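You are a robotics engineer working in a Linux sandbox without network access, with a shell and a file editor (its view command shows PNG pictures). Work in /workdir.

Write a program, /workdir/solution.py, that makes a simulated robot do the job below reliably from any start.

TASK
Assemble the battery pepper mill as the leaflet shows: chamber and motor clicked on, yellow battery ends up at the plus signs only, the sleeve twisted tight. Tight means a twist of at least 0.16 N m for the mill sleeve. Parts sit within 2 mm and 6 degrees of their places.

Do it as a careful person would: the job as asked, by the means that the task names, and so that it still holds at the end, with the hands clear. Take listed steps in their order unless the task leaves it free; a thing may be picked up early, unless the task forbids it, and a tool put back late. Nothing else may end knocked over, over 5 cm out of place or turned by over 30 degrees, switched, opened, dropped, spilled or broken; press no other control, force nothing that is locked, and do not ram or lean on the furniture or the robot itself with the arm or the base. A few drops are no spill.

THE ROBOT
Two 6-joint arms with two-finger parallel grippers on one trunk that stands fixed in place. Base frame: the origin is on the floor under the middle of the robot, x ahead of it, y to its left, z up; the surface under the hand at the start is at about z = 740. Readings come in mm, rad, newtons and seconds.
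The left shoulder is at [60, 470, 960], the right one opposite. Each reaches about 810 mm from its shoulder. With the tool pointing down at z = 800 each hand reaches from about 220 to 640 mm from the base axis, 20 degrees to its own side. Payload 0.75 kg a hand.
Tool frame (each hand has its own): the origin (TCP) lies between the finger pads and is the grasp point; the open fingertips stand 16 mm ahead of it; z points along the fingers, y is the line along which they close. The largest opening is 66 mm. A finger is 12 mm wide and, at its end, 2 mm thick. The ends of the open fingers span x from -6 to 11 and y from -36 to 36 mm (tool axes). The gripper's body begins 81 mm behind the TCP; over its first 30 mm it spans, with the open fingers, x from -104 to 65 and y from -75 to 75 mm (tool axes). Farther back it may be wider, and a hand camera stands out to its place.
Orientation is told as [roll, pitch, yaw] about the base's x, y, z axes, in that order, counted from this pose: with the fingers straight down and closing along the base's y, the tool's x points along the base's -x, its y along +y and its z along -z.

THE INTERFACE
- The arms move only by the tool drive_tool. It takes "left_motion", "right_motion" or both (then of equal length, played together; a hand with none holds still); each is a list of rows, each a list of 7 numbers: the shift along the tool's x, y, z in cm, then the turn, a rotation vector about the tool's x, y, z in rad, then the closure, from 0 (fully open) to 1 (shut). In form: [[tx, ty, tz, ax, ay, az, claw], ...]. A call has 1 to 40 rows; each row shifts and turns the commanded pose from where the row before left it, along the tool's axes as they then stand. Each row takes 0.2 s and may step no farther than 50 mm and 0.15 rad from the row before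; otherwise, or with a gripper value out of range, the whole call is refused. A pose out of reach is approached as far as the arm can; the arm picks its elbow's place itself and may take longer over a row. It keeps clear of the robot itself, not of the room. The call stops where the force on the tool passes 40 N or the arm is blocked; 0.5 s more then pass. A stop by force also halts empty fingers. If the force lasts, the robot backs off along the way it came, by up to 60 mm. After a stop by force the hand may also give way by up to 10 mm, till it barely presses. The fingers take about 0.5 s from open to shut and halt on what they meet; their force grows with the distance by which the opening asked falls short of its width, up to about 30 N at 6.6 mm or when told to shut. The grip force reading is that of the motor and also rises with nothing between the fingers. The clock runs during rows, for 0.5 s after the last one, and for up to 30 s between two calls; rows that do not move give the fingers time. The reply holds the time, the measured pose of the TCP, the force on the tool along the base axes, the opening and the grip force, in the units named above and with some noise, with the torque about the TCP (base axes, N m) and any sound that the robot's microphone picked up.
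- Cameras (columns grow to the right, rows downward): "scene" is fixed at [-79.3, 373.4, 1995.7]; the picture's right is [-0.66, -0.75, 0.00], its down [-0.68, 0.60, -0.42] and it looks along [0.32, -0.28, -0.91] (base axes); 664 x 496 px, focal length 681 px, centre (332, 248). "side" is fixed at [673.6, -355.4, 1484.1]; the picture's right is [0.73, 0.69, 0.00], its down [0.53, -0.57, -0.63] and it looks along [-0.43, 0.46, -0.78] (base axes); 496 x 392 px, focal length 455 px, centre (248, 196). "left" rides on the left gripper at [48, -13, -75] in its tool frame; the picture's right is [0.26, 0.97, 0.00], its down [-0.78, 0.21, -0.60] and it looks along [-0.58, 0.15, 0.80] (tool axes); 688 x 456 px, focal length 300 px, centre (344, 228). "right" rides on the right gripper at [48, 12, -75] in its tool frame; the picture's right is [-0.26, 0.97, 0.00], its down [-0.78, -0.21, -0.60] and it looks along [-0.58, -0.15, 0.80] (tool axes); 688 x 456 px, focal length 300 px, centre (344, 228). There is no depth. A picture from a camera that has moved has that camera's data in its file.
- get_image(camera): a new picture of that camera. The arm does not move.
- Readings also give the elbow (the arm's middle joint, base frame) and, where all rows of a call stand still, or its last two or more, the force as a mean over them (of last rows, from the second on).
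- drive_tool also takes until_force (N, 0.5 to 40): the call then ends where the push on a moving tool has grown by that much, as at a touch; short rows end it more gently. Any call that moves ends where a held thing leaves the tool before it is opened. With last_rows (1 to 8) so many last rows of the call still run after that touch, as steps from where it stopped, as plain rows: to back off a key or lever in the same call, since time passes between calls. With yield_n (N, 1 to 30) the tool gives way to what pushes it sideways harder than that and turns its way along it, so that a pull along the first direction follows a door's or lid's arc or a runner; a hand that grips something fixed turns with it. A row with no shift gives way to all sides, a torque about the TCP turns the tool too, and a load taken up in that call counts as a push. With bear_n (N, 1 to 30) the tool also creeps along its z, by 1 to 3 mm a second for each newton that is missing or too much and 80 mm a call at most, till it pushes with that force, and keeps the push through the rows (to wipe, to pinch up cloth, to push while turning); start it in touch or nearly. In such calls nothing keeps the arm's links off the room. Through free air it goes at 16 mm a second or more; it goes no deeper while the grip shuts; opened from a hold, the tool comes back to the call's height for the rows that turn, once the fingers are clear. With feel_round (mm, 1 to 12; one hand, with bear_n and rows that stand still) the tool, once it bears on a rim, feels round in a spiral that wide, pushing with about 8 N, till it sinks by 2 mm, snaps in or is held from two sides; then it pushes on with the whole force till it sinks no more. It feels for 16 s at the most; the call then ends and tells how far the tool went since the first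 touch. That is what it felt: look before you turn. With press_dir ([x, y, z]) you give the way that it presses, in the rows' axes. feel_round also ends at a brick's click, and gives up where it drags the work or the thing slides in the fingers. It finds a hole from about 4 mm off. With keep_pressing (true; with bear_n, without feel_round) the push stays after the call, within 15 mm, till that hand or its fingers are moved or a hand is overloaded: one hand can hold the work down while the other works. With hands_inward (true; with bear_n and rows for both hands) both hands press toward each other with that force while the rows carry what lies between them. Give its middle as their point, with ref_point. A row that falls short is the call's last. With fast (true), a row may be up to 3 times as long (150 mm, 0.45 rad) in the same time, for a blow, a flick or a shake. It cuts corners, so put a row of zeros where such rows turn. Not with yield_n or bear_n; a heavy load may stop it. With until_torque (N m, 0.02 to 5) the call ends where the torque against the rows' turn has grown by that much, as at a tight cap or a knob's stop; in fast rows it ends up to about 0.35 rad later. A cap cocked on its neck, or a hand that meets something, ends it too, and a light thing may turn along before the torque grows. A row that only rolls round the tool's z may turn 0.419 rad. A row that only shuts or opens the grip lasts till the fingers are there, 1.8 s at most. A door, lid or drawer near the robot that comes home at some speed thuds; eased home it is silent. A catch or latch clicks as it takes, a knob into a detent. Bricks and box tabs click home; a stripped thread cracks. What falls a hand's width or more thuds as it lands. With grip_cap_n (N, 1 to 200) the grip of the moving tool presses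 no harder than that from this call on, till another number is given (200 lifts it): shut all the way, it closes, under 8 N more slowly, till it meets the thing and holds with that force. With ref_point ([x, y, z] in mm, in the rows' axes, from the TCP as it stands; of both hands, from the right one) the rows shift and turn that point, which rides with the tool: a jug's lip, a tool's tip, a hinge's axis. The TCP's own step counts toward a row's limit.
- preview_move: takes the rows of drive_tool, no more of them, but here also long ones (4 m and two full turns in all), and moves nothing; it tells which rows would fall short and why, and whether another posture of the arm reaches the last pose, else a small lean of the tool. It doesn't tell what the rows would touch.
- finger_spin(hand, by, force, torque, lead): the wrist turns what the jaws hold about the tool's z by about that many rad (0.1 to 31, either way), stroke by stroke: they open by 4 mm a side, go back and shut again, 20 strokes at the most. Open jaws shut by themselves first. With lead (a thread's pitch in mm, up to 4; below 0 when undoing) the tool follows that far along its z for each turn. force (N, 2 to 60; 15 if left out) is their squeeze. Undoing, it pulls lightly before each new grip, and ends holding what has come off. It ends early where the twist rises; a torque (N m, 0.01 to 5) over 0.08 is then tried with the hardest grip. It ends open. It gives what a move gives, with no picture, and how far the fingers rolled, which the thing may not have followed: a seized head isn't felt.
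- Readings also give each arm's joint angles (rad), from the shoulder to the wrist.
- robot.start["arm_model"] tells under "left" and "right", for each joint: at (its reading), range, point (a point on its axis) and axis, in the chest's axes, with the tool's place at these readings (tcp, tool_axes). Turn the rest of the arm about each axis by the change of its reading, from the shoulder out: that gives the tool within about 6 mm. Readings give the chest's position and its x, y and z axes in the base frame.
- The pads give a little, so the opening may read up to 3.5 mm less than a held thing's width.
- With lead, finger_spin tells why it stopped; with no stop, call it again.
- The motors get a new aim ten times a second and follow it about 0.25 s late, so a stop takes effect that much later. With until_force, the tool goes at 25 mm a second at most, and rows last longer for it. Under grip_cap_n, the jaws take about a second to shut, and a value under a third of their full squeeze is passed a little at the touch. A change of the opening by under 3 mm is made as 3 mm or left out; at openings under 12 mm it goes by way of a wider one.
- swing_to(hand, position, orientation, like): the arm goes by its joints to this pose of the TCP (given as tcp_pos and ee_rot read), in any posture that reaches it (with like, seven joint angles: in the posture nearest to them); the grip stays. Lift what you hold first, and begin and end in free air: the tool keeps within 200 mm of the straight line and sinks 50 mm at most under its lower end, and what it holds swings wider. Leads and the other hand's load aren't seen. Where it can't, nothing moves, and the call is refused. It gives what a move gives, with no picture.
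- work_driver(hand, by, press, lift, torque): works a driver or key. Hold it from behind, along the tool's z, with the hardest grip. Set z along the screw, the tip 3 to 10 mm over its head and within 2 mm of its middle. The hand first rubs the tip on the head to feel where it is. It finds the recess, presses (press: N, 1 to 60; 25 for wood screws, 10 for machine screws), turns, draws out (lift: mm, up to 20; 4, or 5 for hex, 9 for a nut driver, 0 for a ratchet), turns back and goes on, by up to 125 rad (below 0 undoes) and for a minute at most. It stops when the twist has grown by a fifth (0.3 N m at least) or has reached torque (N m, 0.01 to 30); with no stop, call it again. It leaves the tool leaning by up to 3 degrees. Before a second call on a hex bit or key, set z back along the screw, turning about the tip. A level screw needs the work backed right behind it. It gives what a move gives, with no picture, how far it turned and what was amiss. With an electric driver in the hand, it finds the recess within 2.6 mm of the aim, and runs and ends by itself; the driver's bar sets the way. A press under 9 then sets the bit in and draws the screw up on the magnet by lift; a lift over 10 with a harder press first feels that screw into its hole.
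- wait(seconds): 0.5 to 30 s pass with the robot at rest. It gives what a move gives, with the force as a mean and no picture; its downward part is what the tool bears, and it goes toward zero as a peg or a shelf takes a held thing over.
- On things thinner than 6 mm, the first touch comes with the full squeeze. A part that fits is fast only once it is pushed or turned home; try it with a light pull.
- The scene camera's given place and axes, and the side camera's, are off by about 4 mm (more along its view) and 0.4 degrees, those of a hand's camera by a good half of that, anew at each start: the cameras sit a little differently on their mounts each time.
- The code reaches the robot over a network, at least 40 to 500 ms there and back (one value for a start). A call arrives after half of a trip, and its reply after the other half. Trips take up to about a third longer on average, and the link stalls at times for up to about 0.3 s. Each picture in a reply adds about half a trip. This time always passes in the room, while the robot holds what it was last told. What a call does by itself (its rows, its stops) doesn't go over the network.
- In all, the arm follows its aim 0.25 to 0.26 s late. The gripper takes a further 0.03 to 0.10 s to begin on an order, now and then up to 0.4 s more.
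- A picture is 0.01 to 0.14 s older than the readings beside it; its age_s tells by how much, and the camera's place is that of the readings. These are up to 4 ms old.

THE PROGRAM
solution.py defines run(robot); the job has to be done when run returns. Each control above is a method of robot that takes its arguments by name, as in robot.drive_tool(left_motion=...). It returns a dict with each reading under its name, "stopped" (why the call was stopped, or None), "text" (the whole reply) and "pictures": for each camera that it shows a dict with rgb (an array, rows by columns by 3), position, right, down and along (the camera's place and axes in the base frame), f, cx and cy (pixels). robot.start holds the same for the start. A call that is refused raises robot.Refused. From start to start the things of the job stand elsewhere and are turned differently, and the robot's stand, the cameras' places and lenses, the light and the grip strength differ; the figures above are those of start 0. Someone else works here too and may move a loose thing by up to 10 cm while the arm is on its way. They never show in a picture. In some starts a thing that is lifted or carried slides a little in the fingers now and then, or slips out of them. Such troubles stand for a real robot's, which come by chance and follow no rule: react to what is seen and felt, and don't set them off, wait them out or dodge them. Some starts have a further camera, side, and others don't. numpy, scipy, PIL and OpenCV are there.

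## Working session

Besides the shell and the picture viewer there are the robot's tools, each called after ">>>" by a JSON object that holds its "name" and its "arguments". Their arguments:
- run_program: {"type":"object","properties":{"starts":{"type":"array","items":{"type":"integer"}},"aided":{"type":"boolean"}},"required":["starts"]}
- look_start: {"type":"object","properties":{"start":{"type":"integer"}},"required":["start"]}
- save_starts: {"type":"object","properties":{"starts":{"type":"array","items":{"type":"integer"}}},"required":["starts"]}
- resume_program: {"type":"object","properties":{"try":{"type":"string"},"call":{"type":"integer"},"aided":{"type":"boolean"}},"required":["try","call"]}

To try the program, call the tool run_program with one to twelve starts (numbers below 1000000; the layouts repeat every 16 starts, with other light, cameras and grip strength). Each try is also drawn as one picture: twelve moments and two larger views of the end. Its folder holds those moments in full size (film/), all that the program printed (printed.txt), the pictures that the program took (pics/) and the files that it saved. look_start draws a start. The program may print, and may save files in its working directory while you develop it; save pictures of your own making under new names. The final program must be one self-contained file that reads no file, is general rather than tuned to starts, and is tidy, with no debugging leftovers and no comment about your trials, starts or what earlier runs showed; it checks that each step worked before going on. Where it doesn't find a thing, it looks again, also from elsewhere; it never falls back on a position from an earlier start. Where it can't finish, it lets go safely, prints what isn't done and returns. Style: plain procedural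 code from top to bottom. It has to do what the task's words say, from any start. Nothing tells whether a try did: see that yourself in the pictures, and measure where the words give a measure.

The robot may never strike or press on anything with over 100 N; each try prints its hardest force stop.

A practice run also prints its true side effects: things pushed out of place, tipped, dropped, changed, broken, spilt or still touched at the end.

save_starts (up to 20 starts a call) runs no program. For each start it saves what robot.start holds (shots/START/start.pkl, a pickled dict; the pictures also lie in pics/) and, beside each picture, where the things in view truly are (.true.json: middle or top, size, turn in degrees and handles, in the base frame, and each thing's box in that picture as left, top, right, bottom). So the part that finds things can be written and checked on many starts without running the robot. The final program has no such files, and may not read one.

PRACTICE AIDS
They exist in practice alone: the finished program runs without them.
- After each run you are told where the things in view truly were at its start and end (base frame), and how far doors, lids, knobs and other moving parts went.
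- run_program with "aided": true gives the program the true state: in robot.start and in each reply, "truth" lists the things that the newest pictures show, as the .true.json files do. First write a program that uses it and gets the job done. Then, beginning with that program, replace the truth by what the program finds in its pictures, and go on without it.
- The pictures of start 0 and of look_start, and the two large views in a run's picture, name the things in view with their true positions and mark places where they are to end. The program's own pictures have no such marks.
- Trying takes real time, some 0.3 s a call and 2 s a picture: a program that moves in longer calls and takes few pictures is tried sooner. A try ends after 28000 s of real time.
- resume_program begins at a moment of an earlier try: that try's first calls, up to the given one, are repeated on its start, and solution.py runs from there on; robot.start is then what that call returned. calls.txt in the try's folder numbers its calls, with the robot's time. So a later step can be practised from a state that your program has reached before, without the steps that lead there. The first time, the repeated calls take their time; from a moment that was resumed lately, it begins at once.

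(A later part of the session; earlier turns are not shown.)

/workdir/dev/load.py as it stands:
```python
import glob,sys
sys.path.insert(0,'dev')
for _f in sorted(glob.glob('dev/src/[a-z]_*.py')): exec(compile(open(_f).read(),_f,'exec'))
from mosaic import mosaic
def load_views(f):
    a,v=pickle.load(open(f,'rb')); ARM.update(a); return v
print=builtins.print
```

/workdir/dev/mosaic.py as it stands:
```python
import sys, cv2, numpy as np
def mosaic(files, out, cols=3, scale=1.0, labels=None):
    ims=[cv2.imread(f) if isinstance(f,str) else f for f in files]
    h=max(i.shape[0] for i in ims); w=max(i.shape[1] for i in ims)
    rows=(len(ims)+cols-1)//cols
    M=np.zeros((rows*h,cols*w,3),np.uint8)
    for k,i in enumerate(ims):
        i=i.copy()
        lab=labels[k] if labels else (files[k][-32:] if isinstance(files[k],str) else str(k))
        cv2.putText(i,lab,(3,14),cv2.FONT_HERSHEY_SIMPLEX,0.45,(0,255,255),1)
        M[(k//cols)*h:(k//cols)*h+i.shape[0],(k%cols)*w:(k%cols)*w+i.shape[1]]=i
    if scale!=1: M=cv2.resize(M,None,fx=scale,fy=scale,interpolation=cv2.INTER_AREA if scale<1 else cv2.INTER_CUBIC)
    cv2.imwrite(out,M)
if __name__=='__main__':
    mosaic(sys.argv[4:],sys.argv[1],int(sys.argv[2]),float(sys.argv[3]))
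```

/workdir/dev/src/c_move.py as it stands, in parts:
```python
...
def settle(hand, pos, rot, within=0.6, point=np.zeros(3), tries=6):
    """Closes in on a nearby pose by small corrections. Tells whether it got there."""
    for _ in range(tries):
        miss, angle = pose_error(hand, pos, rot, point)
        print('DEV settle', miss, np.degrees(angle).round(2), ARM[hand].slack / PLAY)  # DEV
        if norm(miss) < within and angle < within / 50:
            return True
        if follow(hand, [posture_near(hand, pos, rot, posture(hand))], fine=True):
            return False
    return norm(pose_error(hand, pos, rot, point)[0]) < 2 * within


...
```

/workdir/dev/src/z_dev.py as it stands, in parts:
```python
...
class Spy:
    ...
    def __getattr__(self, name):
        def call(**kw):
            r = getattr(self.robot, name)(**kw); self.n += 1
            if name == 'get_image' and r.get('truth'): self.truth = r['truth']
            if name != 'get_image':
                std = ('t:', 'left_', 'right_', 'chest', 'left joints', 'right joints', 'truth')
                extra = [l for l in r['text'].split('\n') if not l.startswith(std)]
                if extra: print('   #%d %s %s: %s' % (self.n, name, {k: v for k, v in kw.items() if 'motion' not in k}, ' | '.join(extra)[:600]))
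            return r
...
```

>>> {"name": "resume_program", "arguments": {"try": "runs/006_start0", "call": 57}}

```text
start 0: the program ran to its end; ended at 315 s after 219 calls; force stops 1, the hardest at 49 N; side effects: mill head is still touched; picture: runs/007_start0/film.png
truly, at the start (base frame, mm): mill foot middle [371.0, 133.0, 760.0], turned -82.0 degrees; burr ring middle [425.0, 332.0, 758.0], turned 138.0 degrees; burr shaft middle [440.0, 98.0, 769.0], turned -61.0 degrees; battery middle [305.0, -5.0, 757.0], turned -95.0 degrees; battery middle [301.0, -51.0, 757.0], turned -95.0 degrees; battery middle [296.0, -97.0, 757.0], turned -95.0 degrees; battery middle [292.0, -143.0, 757.0], turned -95.0 degrees; pepper chamber middle [394.0, 264.0, 772.0], turned -75.0 degrees; motor unit middle [269.0, 162.0, 764.0], turned 60.0 degrees; mill sleeve middle [430.0, -88.0, 776.0], turned -155.0 degrees; grinder parts board middle [343.0, 349.0, 745.0], turned -109.0 degrees; battery parts board middle [348.0, -78.0, 749.0], turned -95.0 degrees; leaflet middle [635.0, 142.0, 873.0], turned -87.0 degrees; milk chocolate middle [295.0, -355.0, 748.0], turned -87.0 degrees; mint chocolate middle [220.0, -355.0, 748.0], turned -93.0 degrees; marshmallow pack middle [380.0, -352.0, 752.0], turned -94.0 degrees
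truly, at the end (base frame, mm): mill foot middle [373.0, 134.0, 760.0], turned -80.0 degrees; burr ring middle [422.0, 343.0, 758.0], turned 158.0 degrees; burr shaft middle [473.0, 107.0, 747.0], turned -77.0 degrees; battery middle [305.0, -5.0, 757.0], turned -95.0 degrees; battery middle [301.0, -51.0, 757.0], turned -95.0 degrees; battery middle [296.0, -97.0, 757.0], turned -95.0 degrees; battery middle [292.0, -143.0, 757.0], turned -95.0 degrees; pepper chamber middle [468.0, 344.0, 768.0], turned -71.0 degrees; motor unit middle [265.0, 156.0, 764.0], turned 60.0 degrees; mill sleeve middle [351.0, -63.0, 941.0], turned 17.0 degrees; battery parts board middle [348.0, -78.0, 749.0], turned -95.0 degrees; leaflet middle [635.0, 142.0, 873.0], turned -87.0 degrees; grinder parts board middle [343.0, 350.0, 745.0], turned -109.0 degrees; marshmallow pack middle [380.0, -352.0, 752.0], turned -94.0 degrees; milk chocolate middle [295.0, -355.0, 748.0], turned -87.0 degrees; cracker pack middle [480.0, -337.0, 751.0], turned -88.0 degrees
truly, parts that move: brown pizza box left front ear turns from 90 (shut) to 0 (open) degrees: -0 at the start, -0 to -0 on the way, -0 at the end; brown pizza box left side turns from 90 (shut) to 0 (open) degrees: 0 at the start, 0 to 0 on the way, 0 at the end; brown pizza box left lid wing turns from 90 (shut) to 0 (open) degrees: 0 at the start, 0 to 0 on the way, 0 at the end
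```

```bash
cd /workdir; d=$(ls -d runs/* | tail -1); echo $d; cut -c1-200 $d/log.txt | sed 's/DEV settle//' | head -120
```

```text
runs/007_start0
grip 66 66.1 0.0 101.3
pic 0 left finger 60 66.1
grip 52 52.1 0.1 102.5
pic 1 left finger 62 52.1
grip 40 40.0 0.0 103.6
pic 2 left finger 64 40.0
grip 26 26.0 0.1 104.7
pic 3 left finger 66 26.0
grip 14 14.0 0.0 105.9
pic 4 left finger 68 14.0
grip 0 0.0 23.8 106.8
pic 5 left finger 70 0.0
grip 66 65.8 0.1 108.2
 [1.51 0.62 0.63] 0.34 [-1.  1.  1.  1. -1. -1.]
 [-0.38 -0.48  2.45] 0.12 [-0.57 -1.    0.88  1.    0.19 -1.  ]
 [ 0.33 -0.17  1.74] 0.35 [ 1.   -1.   -0.68 -0.6   0.62  1.  ]
 [-0.68  0.73  0.26] 0.38 [ 1.   -1.    1.   -1.    0.07  1.  ]
 [-0.28 -0.67 -0.16] 0.12 [ 1.   -0.96  0.91 -0.37  0.76  0.53]
 [-0.29  0.43 -0.25] 0.45 [ 1.    1.   -1.    0.4   0.05 -0.89]
settled False
pic 6 left foot 80 65.8
 [-1.07 -0.56  3.55] 0.58 [ 1. -1.  1. -1. -1.  1.]
 [ 2.02 -0.84  0.35] 0.23 [-0.83 -0.82 -0.18  1.   -0.64 -0.13]
 [ 2.62 -0.23  0.25] 0.14 [-1.   1.  -1.  -0.2  1.  -1. ]
 [-0.27 -1.03 -0.34] 0.08 [ 0.26  1.   -1.   -1.    1.    0.78]
 [-0.97  0.06 -1.44] 0.19 [ 1.    1.   -0.73 -1.    0.67  1.  ]
 [-0.18  0.56 -0.34] 0.08 [ 1.    0.97  1.   -1.   -1.    1.  ]
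settled False
pic 7 left foot 88 65.8
 [-1.87 -0.38  1.81] 0.64 [ 1. -1.  1. -1. -1.  1.]
 [-0.13  0.55  1.19] 0.3 [ 0.11 -1.    1.    1.   -1.   -1.  ]
 [ 0.66  0.36 -0.7 ] 0.34 [-1.   -0.8   0.35  1.   -0.09 -1.  ]
 [ 1.4  -1.24 -0.8 ] 0.15 [-1.    1.   -1.   -1.    0.49  0.74]
 [ 0.71 -0.65 -0.4 ] 0.21 [-1.  1. -1. -1. -1.  1.]
 [-0.43  1.35 -0.29] 0.32 [-0.91  0.97 -0.69  0.67 -0.12 -0.47]
settled False
pic 8 left foot 96 65.8
 [ 2.55 -0.25 -0.05] 0.27 [-1.  1.  1.  1. -1. -1.]
 [ 1.05 -0.07  1.96] 0.35 [-1.    0.79 -1.   -0.73 -0.3  -0.05]
 [-1.35  0.63 -0.13] 0.14 [-0.59 -1.   -0.04 -1.    0.52  1.  ]
 [-1.55  0.62 -0.32] 0.17 [ 1.   -1.    1.   -0.2  -1.    0.06]
 [-1.55  1.12 -0.42] 0.17 [ 0.46 -1.    1.    1.   -1.   -1.  ]
 [-0.74 -0.26 -0.23] 0.26 [ 0.63 -0.98  1.   -1.   -0.6   0.45]
settled False
pic 9 left chamber/ring 105 65.8
 [-1.84  0.4   0.53] 0.36 [ 1. -1.  1. -1. -1.  1.]
 [1.34 0.69 0.13] 0.07 [-0.79 -0.88  0.35 -1.   -0.21 -0.09]
 [1.33 0.47 0.13] 0.33 [-1.  1. -1.  1.  1. -1.]
 [1.15 0.2  0.33] 0.19 [-1.    1.   -1.   -1.    1.   -0.12]
 [ 0.26 -0.9   0.72] 0.14 [ 0.42  0.97 -1.   -1.    1.    1.  ]
 [-0.54 -1.71  0.22] 0.17 [ 1.   -1.   -1.   -0.72  0.43  1.  ]
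settled True
pic 10 left chamber/ring 113 65.8
 [-1.13  0.14 -1.14] 0.58 [ 1. -1.  1. -1. -1.  1.]
 [0.87 0.2  1.84] 0.66 [-0.08  0.82  0.26  1.    1.   -1.  ]
 [ 1.52 -0.72  0.95] 0.3 [ 0.89 -0.96 -1.    1.    1.   -0.63]
 [ 0.62 -0.32  1.04] 0.09 [ 0.58  0.86 -1.    1.    1.   -1.  ]
 [ 0.05 -0.54 -0.45] 0.26 [-1.   -0.94 -0.91 -1.   -0.3   1.  ]
 [-0.26 -0.65  0.16] 0.2 [ 0.85  1.    1.   -1.   -0.19  1.  ]
settled False
pic 11 left chamber/ring 121 65.8
 [ -7.28  13.7  -17.26] 2.98 [-1.  1. -1.  1.  1. -1.]
   #123 drive_tool {}: stops so far: 1, the hardest at 49 N | stopped in row 1 (left hand): the force on the tool passed its limit at 49 N (the readings are from after the stop); the commanded pose is
settled False
pic 12 left chamber/ring 124 66.1
   #125 drive_tool {}: stops so far: 1, the hardest at 49 N
 [-1.73 -0.98 -0.81] 0.79 [ 1. -1.  1. -1. -1.  1.]
   #126 drive_tool {}: stops so far: 1, the hardest at 49 N
 [1.96 0.92 0.71] 0.49 [-0.31 -0.95  0.13  1.    0.1  -1.  ]
   #127 drive_tool {}: stops so far: 1, the hardest at 49 N
 [1.36 0.12 1.51] 0.4 [-0.67  0.86 -1.    1.    1.   -1.  ]
   #128 drive_tool {}: stops so far: 1, the hardest at 49 N
 [ 1.11 -1.    1.23] 0.25 [ 1. -1. -1.  1.  1. -1.]
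   #129 drive_tool {}: stops so far: 1, the hardest at 49 N
 [ 1.25 -0.52  0.54] 0.27 [ 0.84 -0.97 -1.   -1.    1.    1.  ]
   #130 drive_tool {}: stops so far: 1, the hardest at 49 N
 [-0.42 -0.29 -0.4 ] 0.56 [-1.    1.   -1.    1.    0.11 -1.  ]
   #131 drive_tool {}: stops so far: 1, the hardest at 49 N
settled True
pic 13 left chamber/ring 132 65.8
   #133 drive_tool {}: stops so far: 1, the hardest at 49 N
   #134 drive_tool {}: stops so far: 1, the hardest at 49 N
   #135 drive_tool {}: stops so far: 1, the hardest at 49 N
 [-1.39 -1.98  3.45] 0.9 [ 1.  1.  1.  1. -1.  1.]
   #136 drive_tool {}: stops so far: 1, the hardest at 49 N
 [ 0.2  -2.47  7.56] 0.71 [ 1.   -1.    0.05  0.44  0.92 -0.39]
   #137 drive_tool {}: stops so far: 1, the hardest at 49 N
 [ 1.47 -0.66  1.77] 0.23 [-0.07 -0.91 -1.    0.55  1.   -1.  ]
   #138 drive_tool {}: stops so far: 1, the hardest at 49 N
 [ 1.17 -0.16  0.58] 0.28 [-1.    1.   -1.    1.    1.   -0.39]
   #139 drive_tool {}: stops so far: 1, the hardest at 49 N
 [-1.33  0.93 -3.01] 0.33 [-0.56  1.   -0.03  0.43  0.29 -0.42]
   #140 drive_tool {}: stops so far: 1, the hardest at 49 N
 [-1.43  0.93 -1.8 ] 0.46 [ 1.    1.    1.   -1.   -0.21 -0.16]
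   #141 drive_tool {}: stops so far: 1, the hardest at 49 N
settled False
pic 14 left shaft 142 65.8
   #143 drive_tool {}: stops so far: 1, the hardest at 49 N
 [ 1.57 -1.68  7.83] 1.47 [-1. -1.  1.  1. -1. -1.]
   #144 drive_tool {}: stops so far: 1, the hardest at 49 N
 [-1.15 -0.69 -1.07] 0.64 [-0.05 -0.88  0.64 -1.    0.98  1.  ]
   #145 drive_tool {}: stops so far: 1, the hardest at 49 N
 [ 0.57 -0.59 -0.87] 0.35 [ 1.    1.   -1.   -0.72 -0.43 -0.06]
   #146 drive_tool {}: stops so far: 1, the hardest at 49 N
 [ 0.06 -0.58 -0.56] 0.3 [ 0.94  1.   -1.   -1.   -0.48 -0.61]
   #147 drive_tool {}: stops so far: 1, the hardest at 49 N
 [-0.15  0.71 -0.67] 0.45 [ 0.3   1.   -1.   -1.    0.94  1.  ]
   #148 drive_tool {}: stops so far: 1, the hardest at 49 N
 [-0.13  1.   -0.57] 0.58 [-0.68  0.9  -0.61 -1.   -0.65  1.  ]
   #149 drive_tool {}: stops so far: 1, the hardest at 49 N
settled True
pic 15 left shaft 150 65.8
   #151 drive_tool {}: stops so far: 1, the hardest at 49 N
 [-0.64 -3.19  5.08] 0.76 [-1.  1.  1.  1.  1. -1.]
   #152 drive_tool {}: stops so far: 1, the hardest at 49 N
 [ 1.23 -1.29  2.45] 0.54 [ 1.   -1.    0.42  0.81  0.75 -1.  ]
   #153 drive_tool {}: stops so far: 1, the hardest at 49 N
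 [ 0.83  0.02 -0.25] 0.27 [ 0.16 -0.85 -1.    1.   -0.35 -1.  ]
   #154 drive_tool {}: stops so far: 1, the hardest at 49 N
 [ 1.03  0.51 -0.66] 0.23 [-1.    1.   -1.    1.    0.89 -0.9 ]
```

```bash
cd /workdir; sed -i "s/std = ('t:',/std = ('stops so far', 't:',/" dev/src/z_dev.py; grep -E "^(pic|grip|NO|Trace)" runs/007_start0/log.txt | tail -n +23 | tr '\n' ';'; python3 - <<'E'
exec(open('dev/load.py').read())
V=load_views('runs/007_start0/views.pkl')
ids=[21,22,23,25,27,28,29,30,31]
mosaic([V[i].rgb[:,:,::-1] for i in ids],'dev/m1.png',3,1,[f'{i} {V[i].tag}' for i in ids])
E
```

```text
pic 15 left shaft 150 65.8;pic 16 left shaft 158 65.8;pic 17 left motor 166 65.8;pic 18 left motor 179 65.8;grip 0 43.4 30.3 211.4;pic 19 left motor held 181 43.4;pic 20 left motor held 183 43.4;pic 21 right motor bottom 186 66.1;pic 22 right motor bottom 188 66.1;pic 23 right motor bottom 190 66.1;pic 24 right motor side 193 66.1;pic 25 right motor side 195 66.1;pic 26 right motor top 198 66.1;pic 27 right motor top 200 66.1;pic 28 right motor top 202 66.1;grip 66 66.1 0.2 251.7;pic 29 right battery 228 66.1;pic 30 right battery 230 66.1;pic 31 right battery 238 66.1;pic 32 right sleeve 241 66.1;pic 33 right sleeve 249 66.1;pic 34 right sleeve 257 66.1;grip 0 51.2 30.2 293.8;pic 35 right sleeve held 260 51.2;pic 36 left sleeve end 263 66.1;pic 37 left sleeve end 265 66.1;pic 38 left sleeve end 267 66.1;pic 39 left sleeve side 270 66.1;pic 40 left sleeve side 272 66.1;pic 41 left sleeve top 276 66.1;
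```

View /workdir/dev/m1.png

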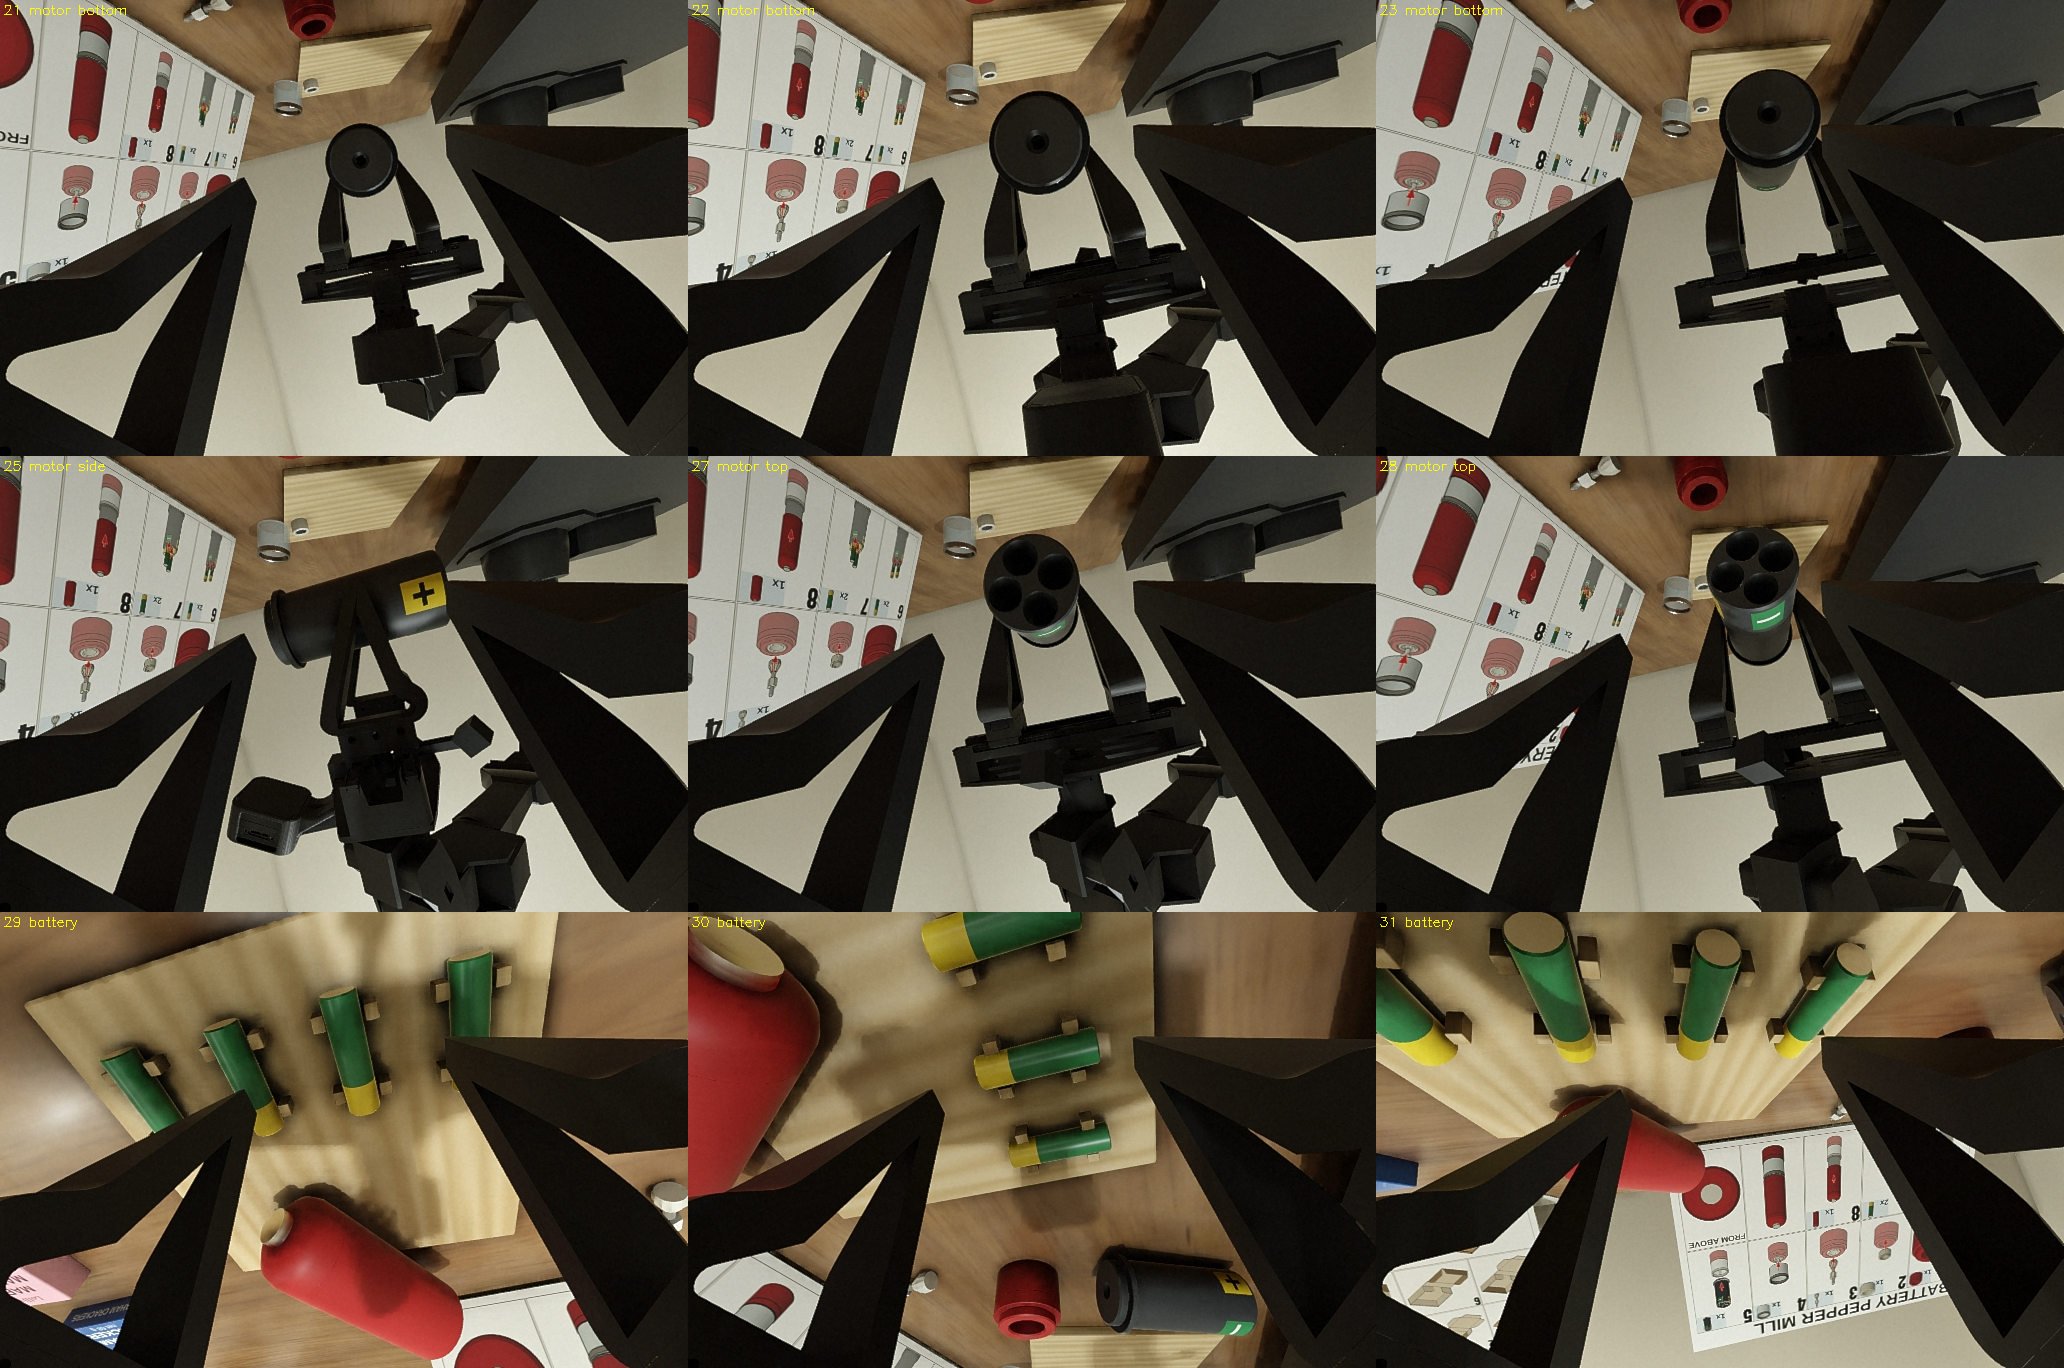

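```bash
cd /workdir; ls; ls dev dev/src runs; wc -l dev/src/*
```

```text
dev
pics
runs
shots
solution.py
start0
dev:
base0.py
base1.py
build.py
e1.py
e2.py
e3.py
e4.py
fitcal.py
kin.py
load.py
m1.png
m2.png
mosaic.py
sfm.py
sfm_004_start0_left.pkl
sfm_004_start0_right.pkl
sfm_004_start6_left.pkl
sfm_004_start6_right.pkl
src
survey_design.py

dev/src:
a_head.py
b_kin.py
c_move.py
d_cam.py
e_cal.py
z_dev.py

runs:
002_start15
003_start0
004_start0
004_start6
006_start0
006_start12
006_start15
006_start6
006_start7
006_start9
007_start0
   79 dev/src/a_head.py
   68 dev/src/b_kin.py
  138 dev/src/c_move.py
   55 dev/src/d_cam.py
  132 dev/src/e_cal.py
   37 dev/src/z_dev.py
  509 total
```

```bash
cd /workdir; cat dev/src/a_head.py dev/src/b_kin.py dev/src/c_move.py dev/src/d_cam.py
```

```text
"""Assembles the battery pepper mill.

The program calibrates both arms from their own pictures, finds the parts, and then fits them
one by one in the order of the leaflet. Lengths are in mm and angles in rad, in the base frame.
"""
import itertools
from types import SimpleNamespace as Record

import cv2
import numpy as np
from scipy import ndimage, sparse
from scipy.spatial.transform import Rotation

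HANDS = ('left', 'right')
OTHER = {'left': 'right', 'right': 'left'}
UP = np.array([0.0, 0.0, 1.0])

ARM = {}
WORLD = Record()


class Trouble(Exception):
    """A step did not work out; the text says what was seen or felt."""


# ---------------------------------------------------------------- geometry

def unit(v):
    return v / np.linalg.norm(v, axis=-1, keepdims=True)


def norm(v):
    return np.linalg.norm(v, axis=-1)


def turn(vector):
    return Rotation.from_rotvec(vector).as_matrix()


def turn_vector(matrix):
    return Rotation.from_matrix(matrix).as_rotvec()


def about(axis, angle):
    """Rotation matrices about the x, y or z axis (0, 1, 2), for one angle or an array of them."""
    c, s = np.cos(angle), np.sin(angle)
    i, j = (axis + 1) % 3, (axis + 2) % 3
    m = np.zeros(np.shape(angle) + (3, 3))
    m[..., axis, axis] = 1.0
    m[..., i, i], m[..., j, j], m[..., i, j], m[..., j, i] = c, c, -s, s
    return m


def angle_between(a, b):
    return float(np.arctan2(norm(np.cross(a, b)), np.dot(a, b)))


def turn_onto(a, b):
    """The smallest rotation that takes direction a to direction b."""
    axis = np.cross(a, b)
    if norm(axis) < 1e-9:
        axis = np.cross(a, np.eye(3)[np.argmin(np.abs(a))])
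    return turn(unit(axis) * angle_between(a, b))


def heading(azimuth, elevation=0.0):
    return np.array([np.cos(azimuth) * np.cos(elevation), np.sin(azimuth) * np.cos(elevation),
                     np.sin(elevation)])


def tool_axes(azimuth, dip, roll):
    """A tool that points to the azimuth, dipping below the level; at roll 0 its camera is below."""
    return about(2, azimuth) @ about(1, np.pi / 2 + dip) @ about(2, roll)


def wrap(angle):
    return (angle + np.pi) % (2 * np.pi) - np.pi


# ---------------------------------------------------------------- kinematics

SIDE = {'left': 1.0, 'right': -1.0}
SHOULDER = {hand: np.array([60.0, 470.0 * SIDE[hand], 960.0]) for hand in HANDS}
UPPER_ARM = np.array([59.55, 0.0, 300.0])
FOREARM, WRIST_TO_TCP = 300.0, 199.75
FULL_OPENING = 66.0
# The wrist is kept bent to one side, so no path crosses its singular straight posture.
JOINT_LOW = np.array([-2.9, -1.7, 0.36, -2.95, 0.22, -2.95])
JOINT_HIGH = np.array([2.9, 1.15, 2.95, 2.95, 2.08, 2.95])


def chain(hand, q):
    """Joint axes, points on them, and the TCP's place and axes, for one or many postures."""
    q = np.asarray(q, float)
    sign = -SIDE[hand]
    waist = about(2, sign * q[..., 0])
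    upper = waist @ about(1, q[..., 1])
    fore = upper @ about(1, q[..., 2])
    rolled = fore @ about(2, sign * q[..., 3])
    rot = rolled @ about(1, q[..., 4]) @ about(2, sign * q[..., 5])
    elbow = SHOULDER[hand] + upper @ UPPER_ARM
    wrist = elbow + FOREARM * fore[..., 2]
    shoulder = np.broadcast_to(SHOULDER[hand], elbow.shape)
    axes = np.stack([sign * waist[..., 2], waist[..., 1], waist[..., 1], sign * fore[..., 2],
                     rolled[..., 1], sign * rot[..., 2]], axis=-2)
    points = np.stack([shoulder, shoulder, elbow, wrist, wrist, wrist], axis=-2)
    return axes, points, wrist + WRIST_TO_TCP * rot[..., 2], rot


def forward(hand, q):
    return chain(hand, q)[2:]


def jacobian(hand, q, point=None):
    """How a point of the tool (the TCP if none is given) shifts and turns with each joint."""
    axes, points, tcp, _ = chain(hand, q)
    return np.vstack([np.cross(axes, (tcp if point is None else point) - points).T, axes.T])


def inverse(hand, pos, rot):
    """The posture for a pose of the TCP, or None where it is outside the working range."""
    sign = -SIDE[hand]
    x, y, z = pos - WRIST_TO_TCP * rot[:, 2] - SHOULDER[hand]
    upper, crank = norm(UPPER_ARM), np.arctan2(UPPER_ARM[0], UPPER_ARM[2])
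    cosine = (x * x + y * y + z * z - upper ** 2 - FOREARM ** 2) / (2 * upper * FOREARM)
    if abs(cosine) > 1:
        return None
    bend, azimuth = np.arccos(cosine), np.arctan2(y, x)
    lean = (np.arctan2(np.hypot(x, y), z)
            - np.arctan2(FOREARM * np.sin(bend), upper + FOREARM * np.cos(bend)))
    m = (about(2, azimuth) @ about(1, lean + bend)).T @ rot
    q = np.array([sign * azimuth, lean - crank, bend + crank, sign * np.arctan2(m[1, 2], m[0, 2]),
                  np.arccos(np.clip(m[2, 2], -1, 1)), sign * np.arctan2(m[2, 1], -m[2, 0])])
    return q if np.all(q >= JOINT_LOW) and np.all(q <= JOINT_HIGH) else None


def posture_near(hand, pos, rot, q):
    """The posture for a pose that lies close to that of posture q."""
    weight = np.array([1, 1, 1, 200, 200, 200.0])
    for _ in range(4):
        p, r = forward(hand, q)
        jac = jacobian(hand, q) * weight[:, None]
        miss = np.r_[pos - p, turn_vector(rot @ r.T)] * weight
        q = q + np.linalg.solve(jac.T @ jac + 25 * np.eye(6), jac.T @ miss)
    return q


# ---------------------------------------------------------------- moving the arms

# Friction lets each joint trail its command by up to this much, either way.
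PLAY = np.array([0.002, 0.017, 0.006, 0.002, 0.004, 0.003])
LEVER = np.array([500.0, 500.0, 400.0, 200.0, 250.0, 60.0])


def take_readings(reply):
    for hand, arm in ARM.items():
        arm.read_pos = np.array(reply[hand + '_tcp_pos'])
        arm.read_rot = (Rotation.from_euler('xyz', reply[hand + '_ee_rot']).as_matrix()
                        @ np.diag([-1.0, 1.0, -1.0]))
        joints = np.delete(reply[hand + '_joint angles'], 2)
        arm.read = posture_near(hand, arm.read_pos, arm.read_rot, joints)
        arm.width = reply[hand + '_width']
        arm.force = np.array(reply[hand + '_ft_force'])
        arm.moment = np.array(reply[hand + '_moment'])
    WORLD.reply = reply
    return reply


def start_arms(robot):
    WORLD.robot = robot
    for hand in HANDS:
        ARM[hand] = Record(offset=np.zeros(6), mount=np.zeros(6), claw=0.0, held=None,
                           slack=np.zeros(6), biases=[])
    take_readings(robot.start)
    for arm in ARM.values():
        arm.command = arm.read.copy()


def posture(hand):
    """The true joint angles: the readings plus the calibrated offsets."""
    return ARM[hand].read + ARM[hand].offset


def tool_pose(hand):
    return forward(hand, posture(hand))


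def rows_through(hand, commands):
    """Rows of drive_tool that take the command through these postures, straight in joint space."""
    arm = ARM[hand]
    rows, last = [], arm.command
    for command in commands:
        for count in itertools.count(max(1, int(np.abs(command - last).max() / 0.2 + 0.999))):
            pos, rot = forward(hand, np.linspace(last, command, count + 1))
            shifts = np.einsum('nji,nj->ni', rot[:-1], np.diff(pos, axis=0))
            turns = turn_vector(rot[:-1].transpose(0, 2, 1) @ rot[1:])
            if norm(shifts).max() < 48 and norm(turns).max() < 0.145:
                break
        rows += np.c_[shifts / 10, turns, np.full(count, arm.claw)].tolist()
        last = command
    return rows


def still_rows(hand, count):
    return [[0.0] * 6 + [ARM[hand].claw] for _ in range(count)]


def drive(commands, rest=0, **options):
    """Plays lists of commanded postures, one list for each hand named. Tells why it stopped."""
    rows = {hand: rows_through(hand, path) for hand, path in commands.items()}
    length = max(len(r) for r in rows.values()) + rest
    rows = {hand: r + still_rows(hand, length - len(r)) for hand, r in rows.items()}
    for first in range(0, length, 40):
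        motions = {hand + '_motion': r[first:first + 40] for hand, r in rows.items()}
        reply = take_readings(WORLD.robot.drive_tool(**motions, **options))
        if reply['stopped']:
            for hand in commands:
                ARM[hand].command = ARM[hand].read.copy()
            return reply['stopped']
        short = [hand for hand in commands if any(key.startswith(hand + ' hand') for key in reply)]
        if short:
            for hand in commands:
                anchor(hand)
            return 'a row fell short'
    for hand, path in commands.items():
        if len(path):
            ARM[hand].command = np.array(path[-1])
    return None


def anchor(hand):
    """Makes the commanded pose known again by commanding the pose that is read."""
    arm = ARM[hand]
    take_readings(WORLD.robot.swing_to(
        hand=hand, position=WORLD.reply[hand + '_tcp_pos'], orientation=WORLD.reply[hand + '_ee_rot'],
        like=WORLD.reply[hand + '_joint angles']))


def follow(hand, path, fine=False, rest=0, **options):
    """Moves along true postures, taking up the play of each joint that has to move.

    A fine move builds on the present command, so that it also makes up for a steady error.
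    """
    arm = ARM[hand]
    start, first = posture(hand), arm.command
    last, slack, commands = start, arm.slack, []
    error = arm.command - arm.slack - arm.read if fine else np.zeros(6)
    for q in path:
        moving = np.abs(q - last) * LEVER > 0.15
        slack = np.where(moving, np.sign(q - last) * PLAY, slack)
        last = np.where(moving, q, last)
        commands.append(last - arm.offset + slack + error)
    stopped = drive({hand: commands}, rest, **options)
    if stopped:
        arm.slack = np.zeros(6)
    elif fine:
        arm.slack = np.clip(arm.slack + arm.command - first - (posture(hand) - start), -PLAY, PLAY)
    else:
        arm.slack = slack
    return stopped


def pose_error(hand, pos, rot, point=np.zeros(3)):
    """How far a point of the tool (tool frame) is from where this pose puts it, and the angle."""
    p, r = tool_pose(hand)
    return pos + rot @ point - p - r @ point, norm(turn_vector(rot @ r.T))


def settle(hand, pos, rot, within=0.6, point=np.zeros(3), tries=6):
    """Closes in on a nearby pose by small corrections. Tells whether it got there."""
    for _ in range(tries):
        miss, angle = pose_error(hand, pos, rot, point)
        print('DEV settle', miss, np.degrees(angle).round(2), ARM[hand].slack / PLAY)  # DEV
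        if norm(miss) < within and angle < within / 50:
            return True
        if follow(hand, [posture_near(hand, pos, rot, posture(hand))], fine=True):
            return False
    return norm(pose_error(hand, pos, rot, point)[0]) < 2 * within


def set_opening(hand, width, **options):
    ARM[hand].claw = float(np.clip(1 - width / FULL_OPENING, 0, 1))
    return drive({hand: []}, rest=1, **options)


# ---------------------------------------------------------------- cameras

def camera_mount(hand, error=np.zeros(6)):
    """Place and axes of a hand's camera in its tool frame, with the mounting error applied."""
    s = SIDE[hand]
    along = unit(np.array([-0.5769, 0.1527 * s, 0.8024]))
    right = unit(np.cross([0.0, 0.0, s], along) * -s)
    axes = np.stack([right, np.cross(along, right), along], axis=1)
    return np.array([47.65, -12.7 * s, -75.05]) + error[:3], turn(error[3:]) @ axes


def place_view(view):
    """Works out where a hand's picture was taken from, with the present calibration."""
    arm = ARM[view.camera]
    bias = np.median(arm.biases, axis=0)
    place, axes = camera_mount(view.camera)
    rot = turn(-bias[3:]) @ view.given_rot @ axes.T
    view.read = posture_near(view.camera, view.given_pos - bias[:3] - rot @ place, rot, view.read)
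    view.tool_pos, view.tool_rot = forward(view.camera, view.read + arm.offset)
    place, axes = camera_mount(view.camera, arm.mount)
    view.pos, view.rot = view.tool_pos + view.tool_rot @ place, view.tool_rot @ axes


def make_view(camera, picture):
    rot = np.array([picture['right'], picture['down'], picture['along']]).T
    view = Record(camera=camera, rgb=np.asarray(picture['rgb'], np.uint8), f=picture['f'],
                  centre=np.array([picture['cx'] - 0.5, picture['cy'] - 0.5]),
                  pos=np.array(picture['position'], float), rot=turn(turn_vector(rot)))
    if camera in HANDS:
        arm = ARM[camera]
        place, axes = camera_mount(camera)
        arm.biases.append(np.r_[view.pos - arm.read_pos - arm.read_rot @ place,
                                turn_vector(view.rot @ (arm.read_rot @ axes).T)])
        view.given_pos, view.given_rot, view.read, view.width = view.pos, view.rot, arm.read, arm.width
        place_view(view)
    return view


def look(camera):
    return make_view(camera, WORLD.robot.get_image(camera=camera)['pictures'][camera])


def project(view, points):
    """Pixel positions and depths of points."""
    local = (points - view.pos) @ view.rot
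    depth = local[..., 2]
    return local[..., :2] / np.maximum(depth, 1.0)[..., None] * view.f + view.centre, depth


def rays(view, pixels):
    pixels = np.asarray(pixels, float)
    return unit(np.concatenate([(pixels - view.centre) / view.f, np.ones(pixels.shape[:-1] + (1,))],
                               axis=-1) @ view.rot.T)
```

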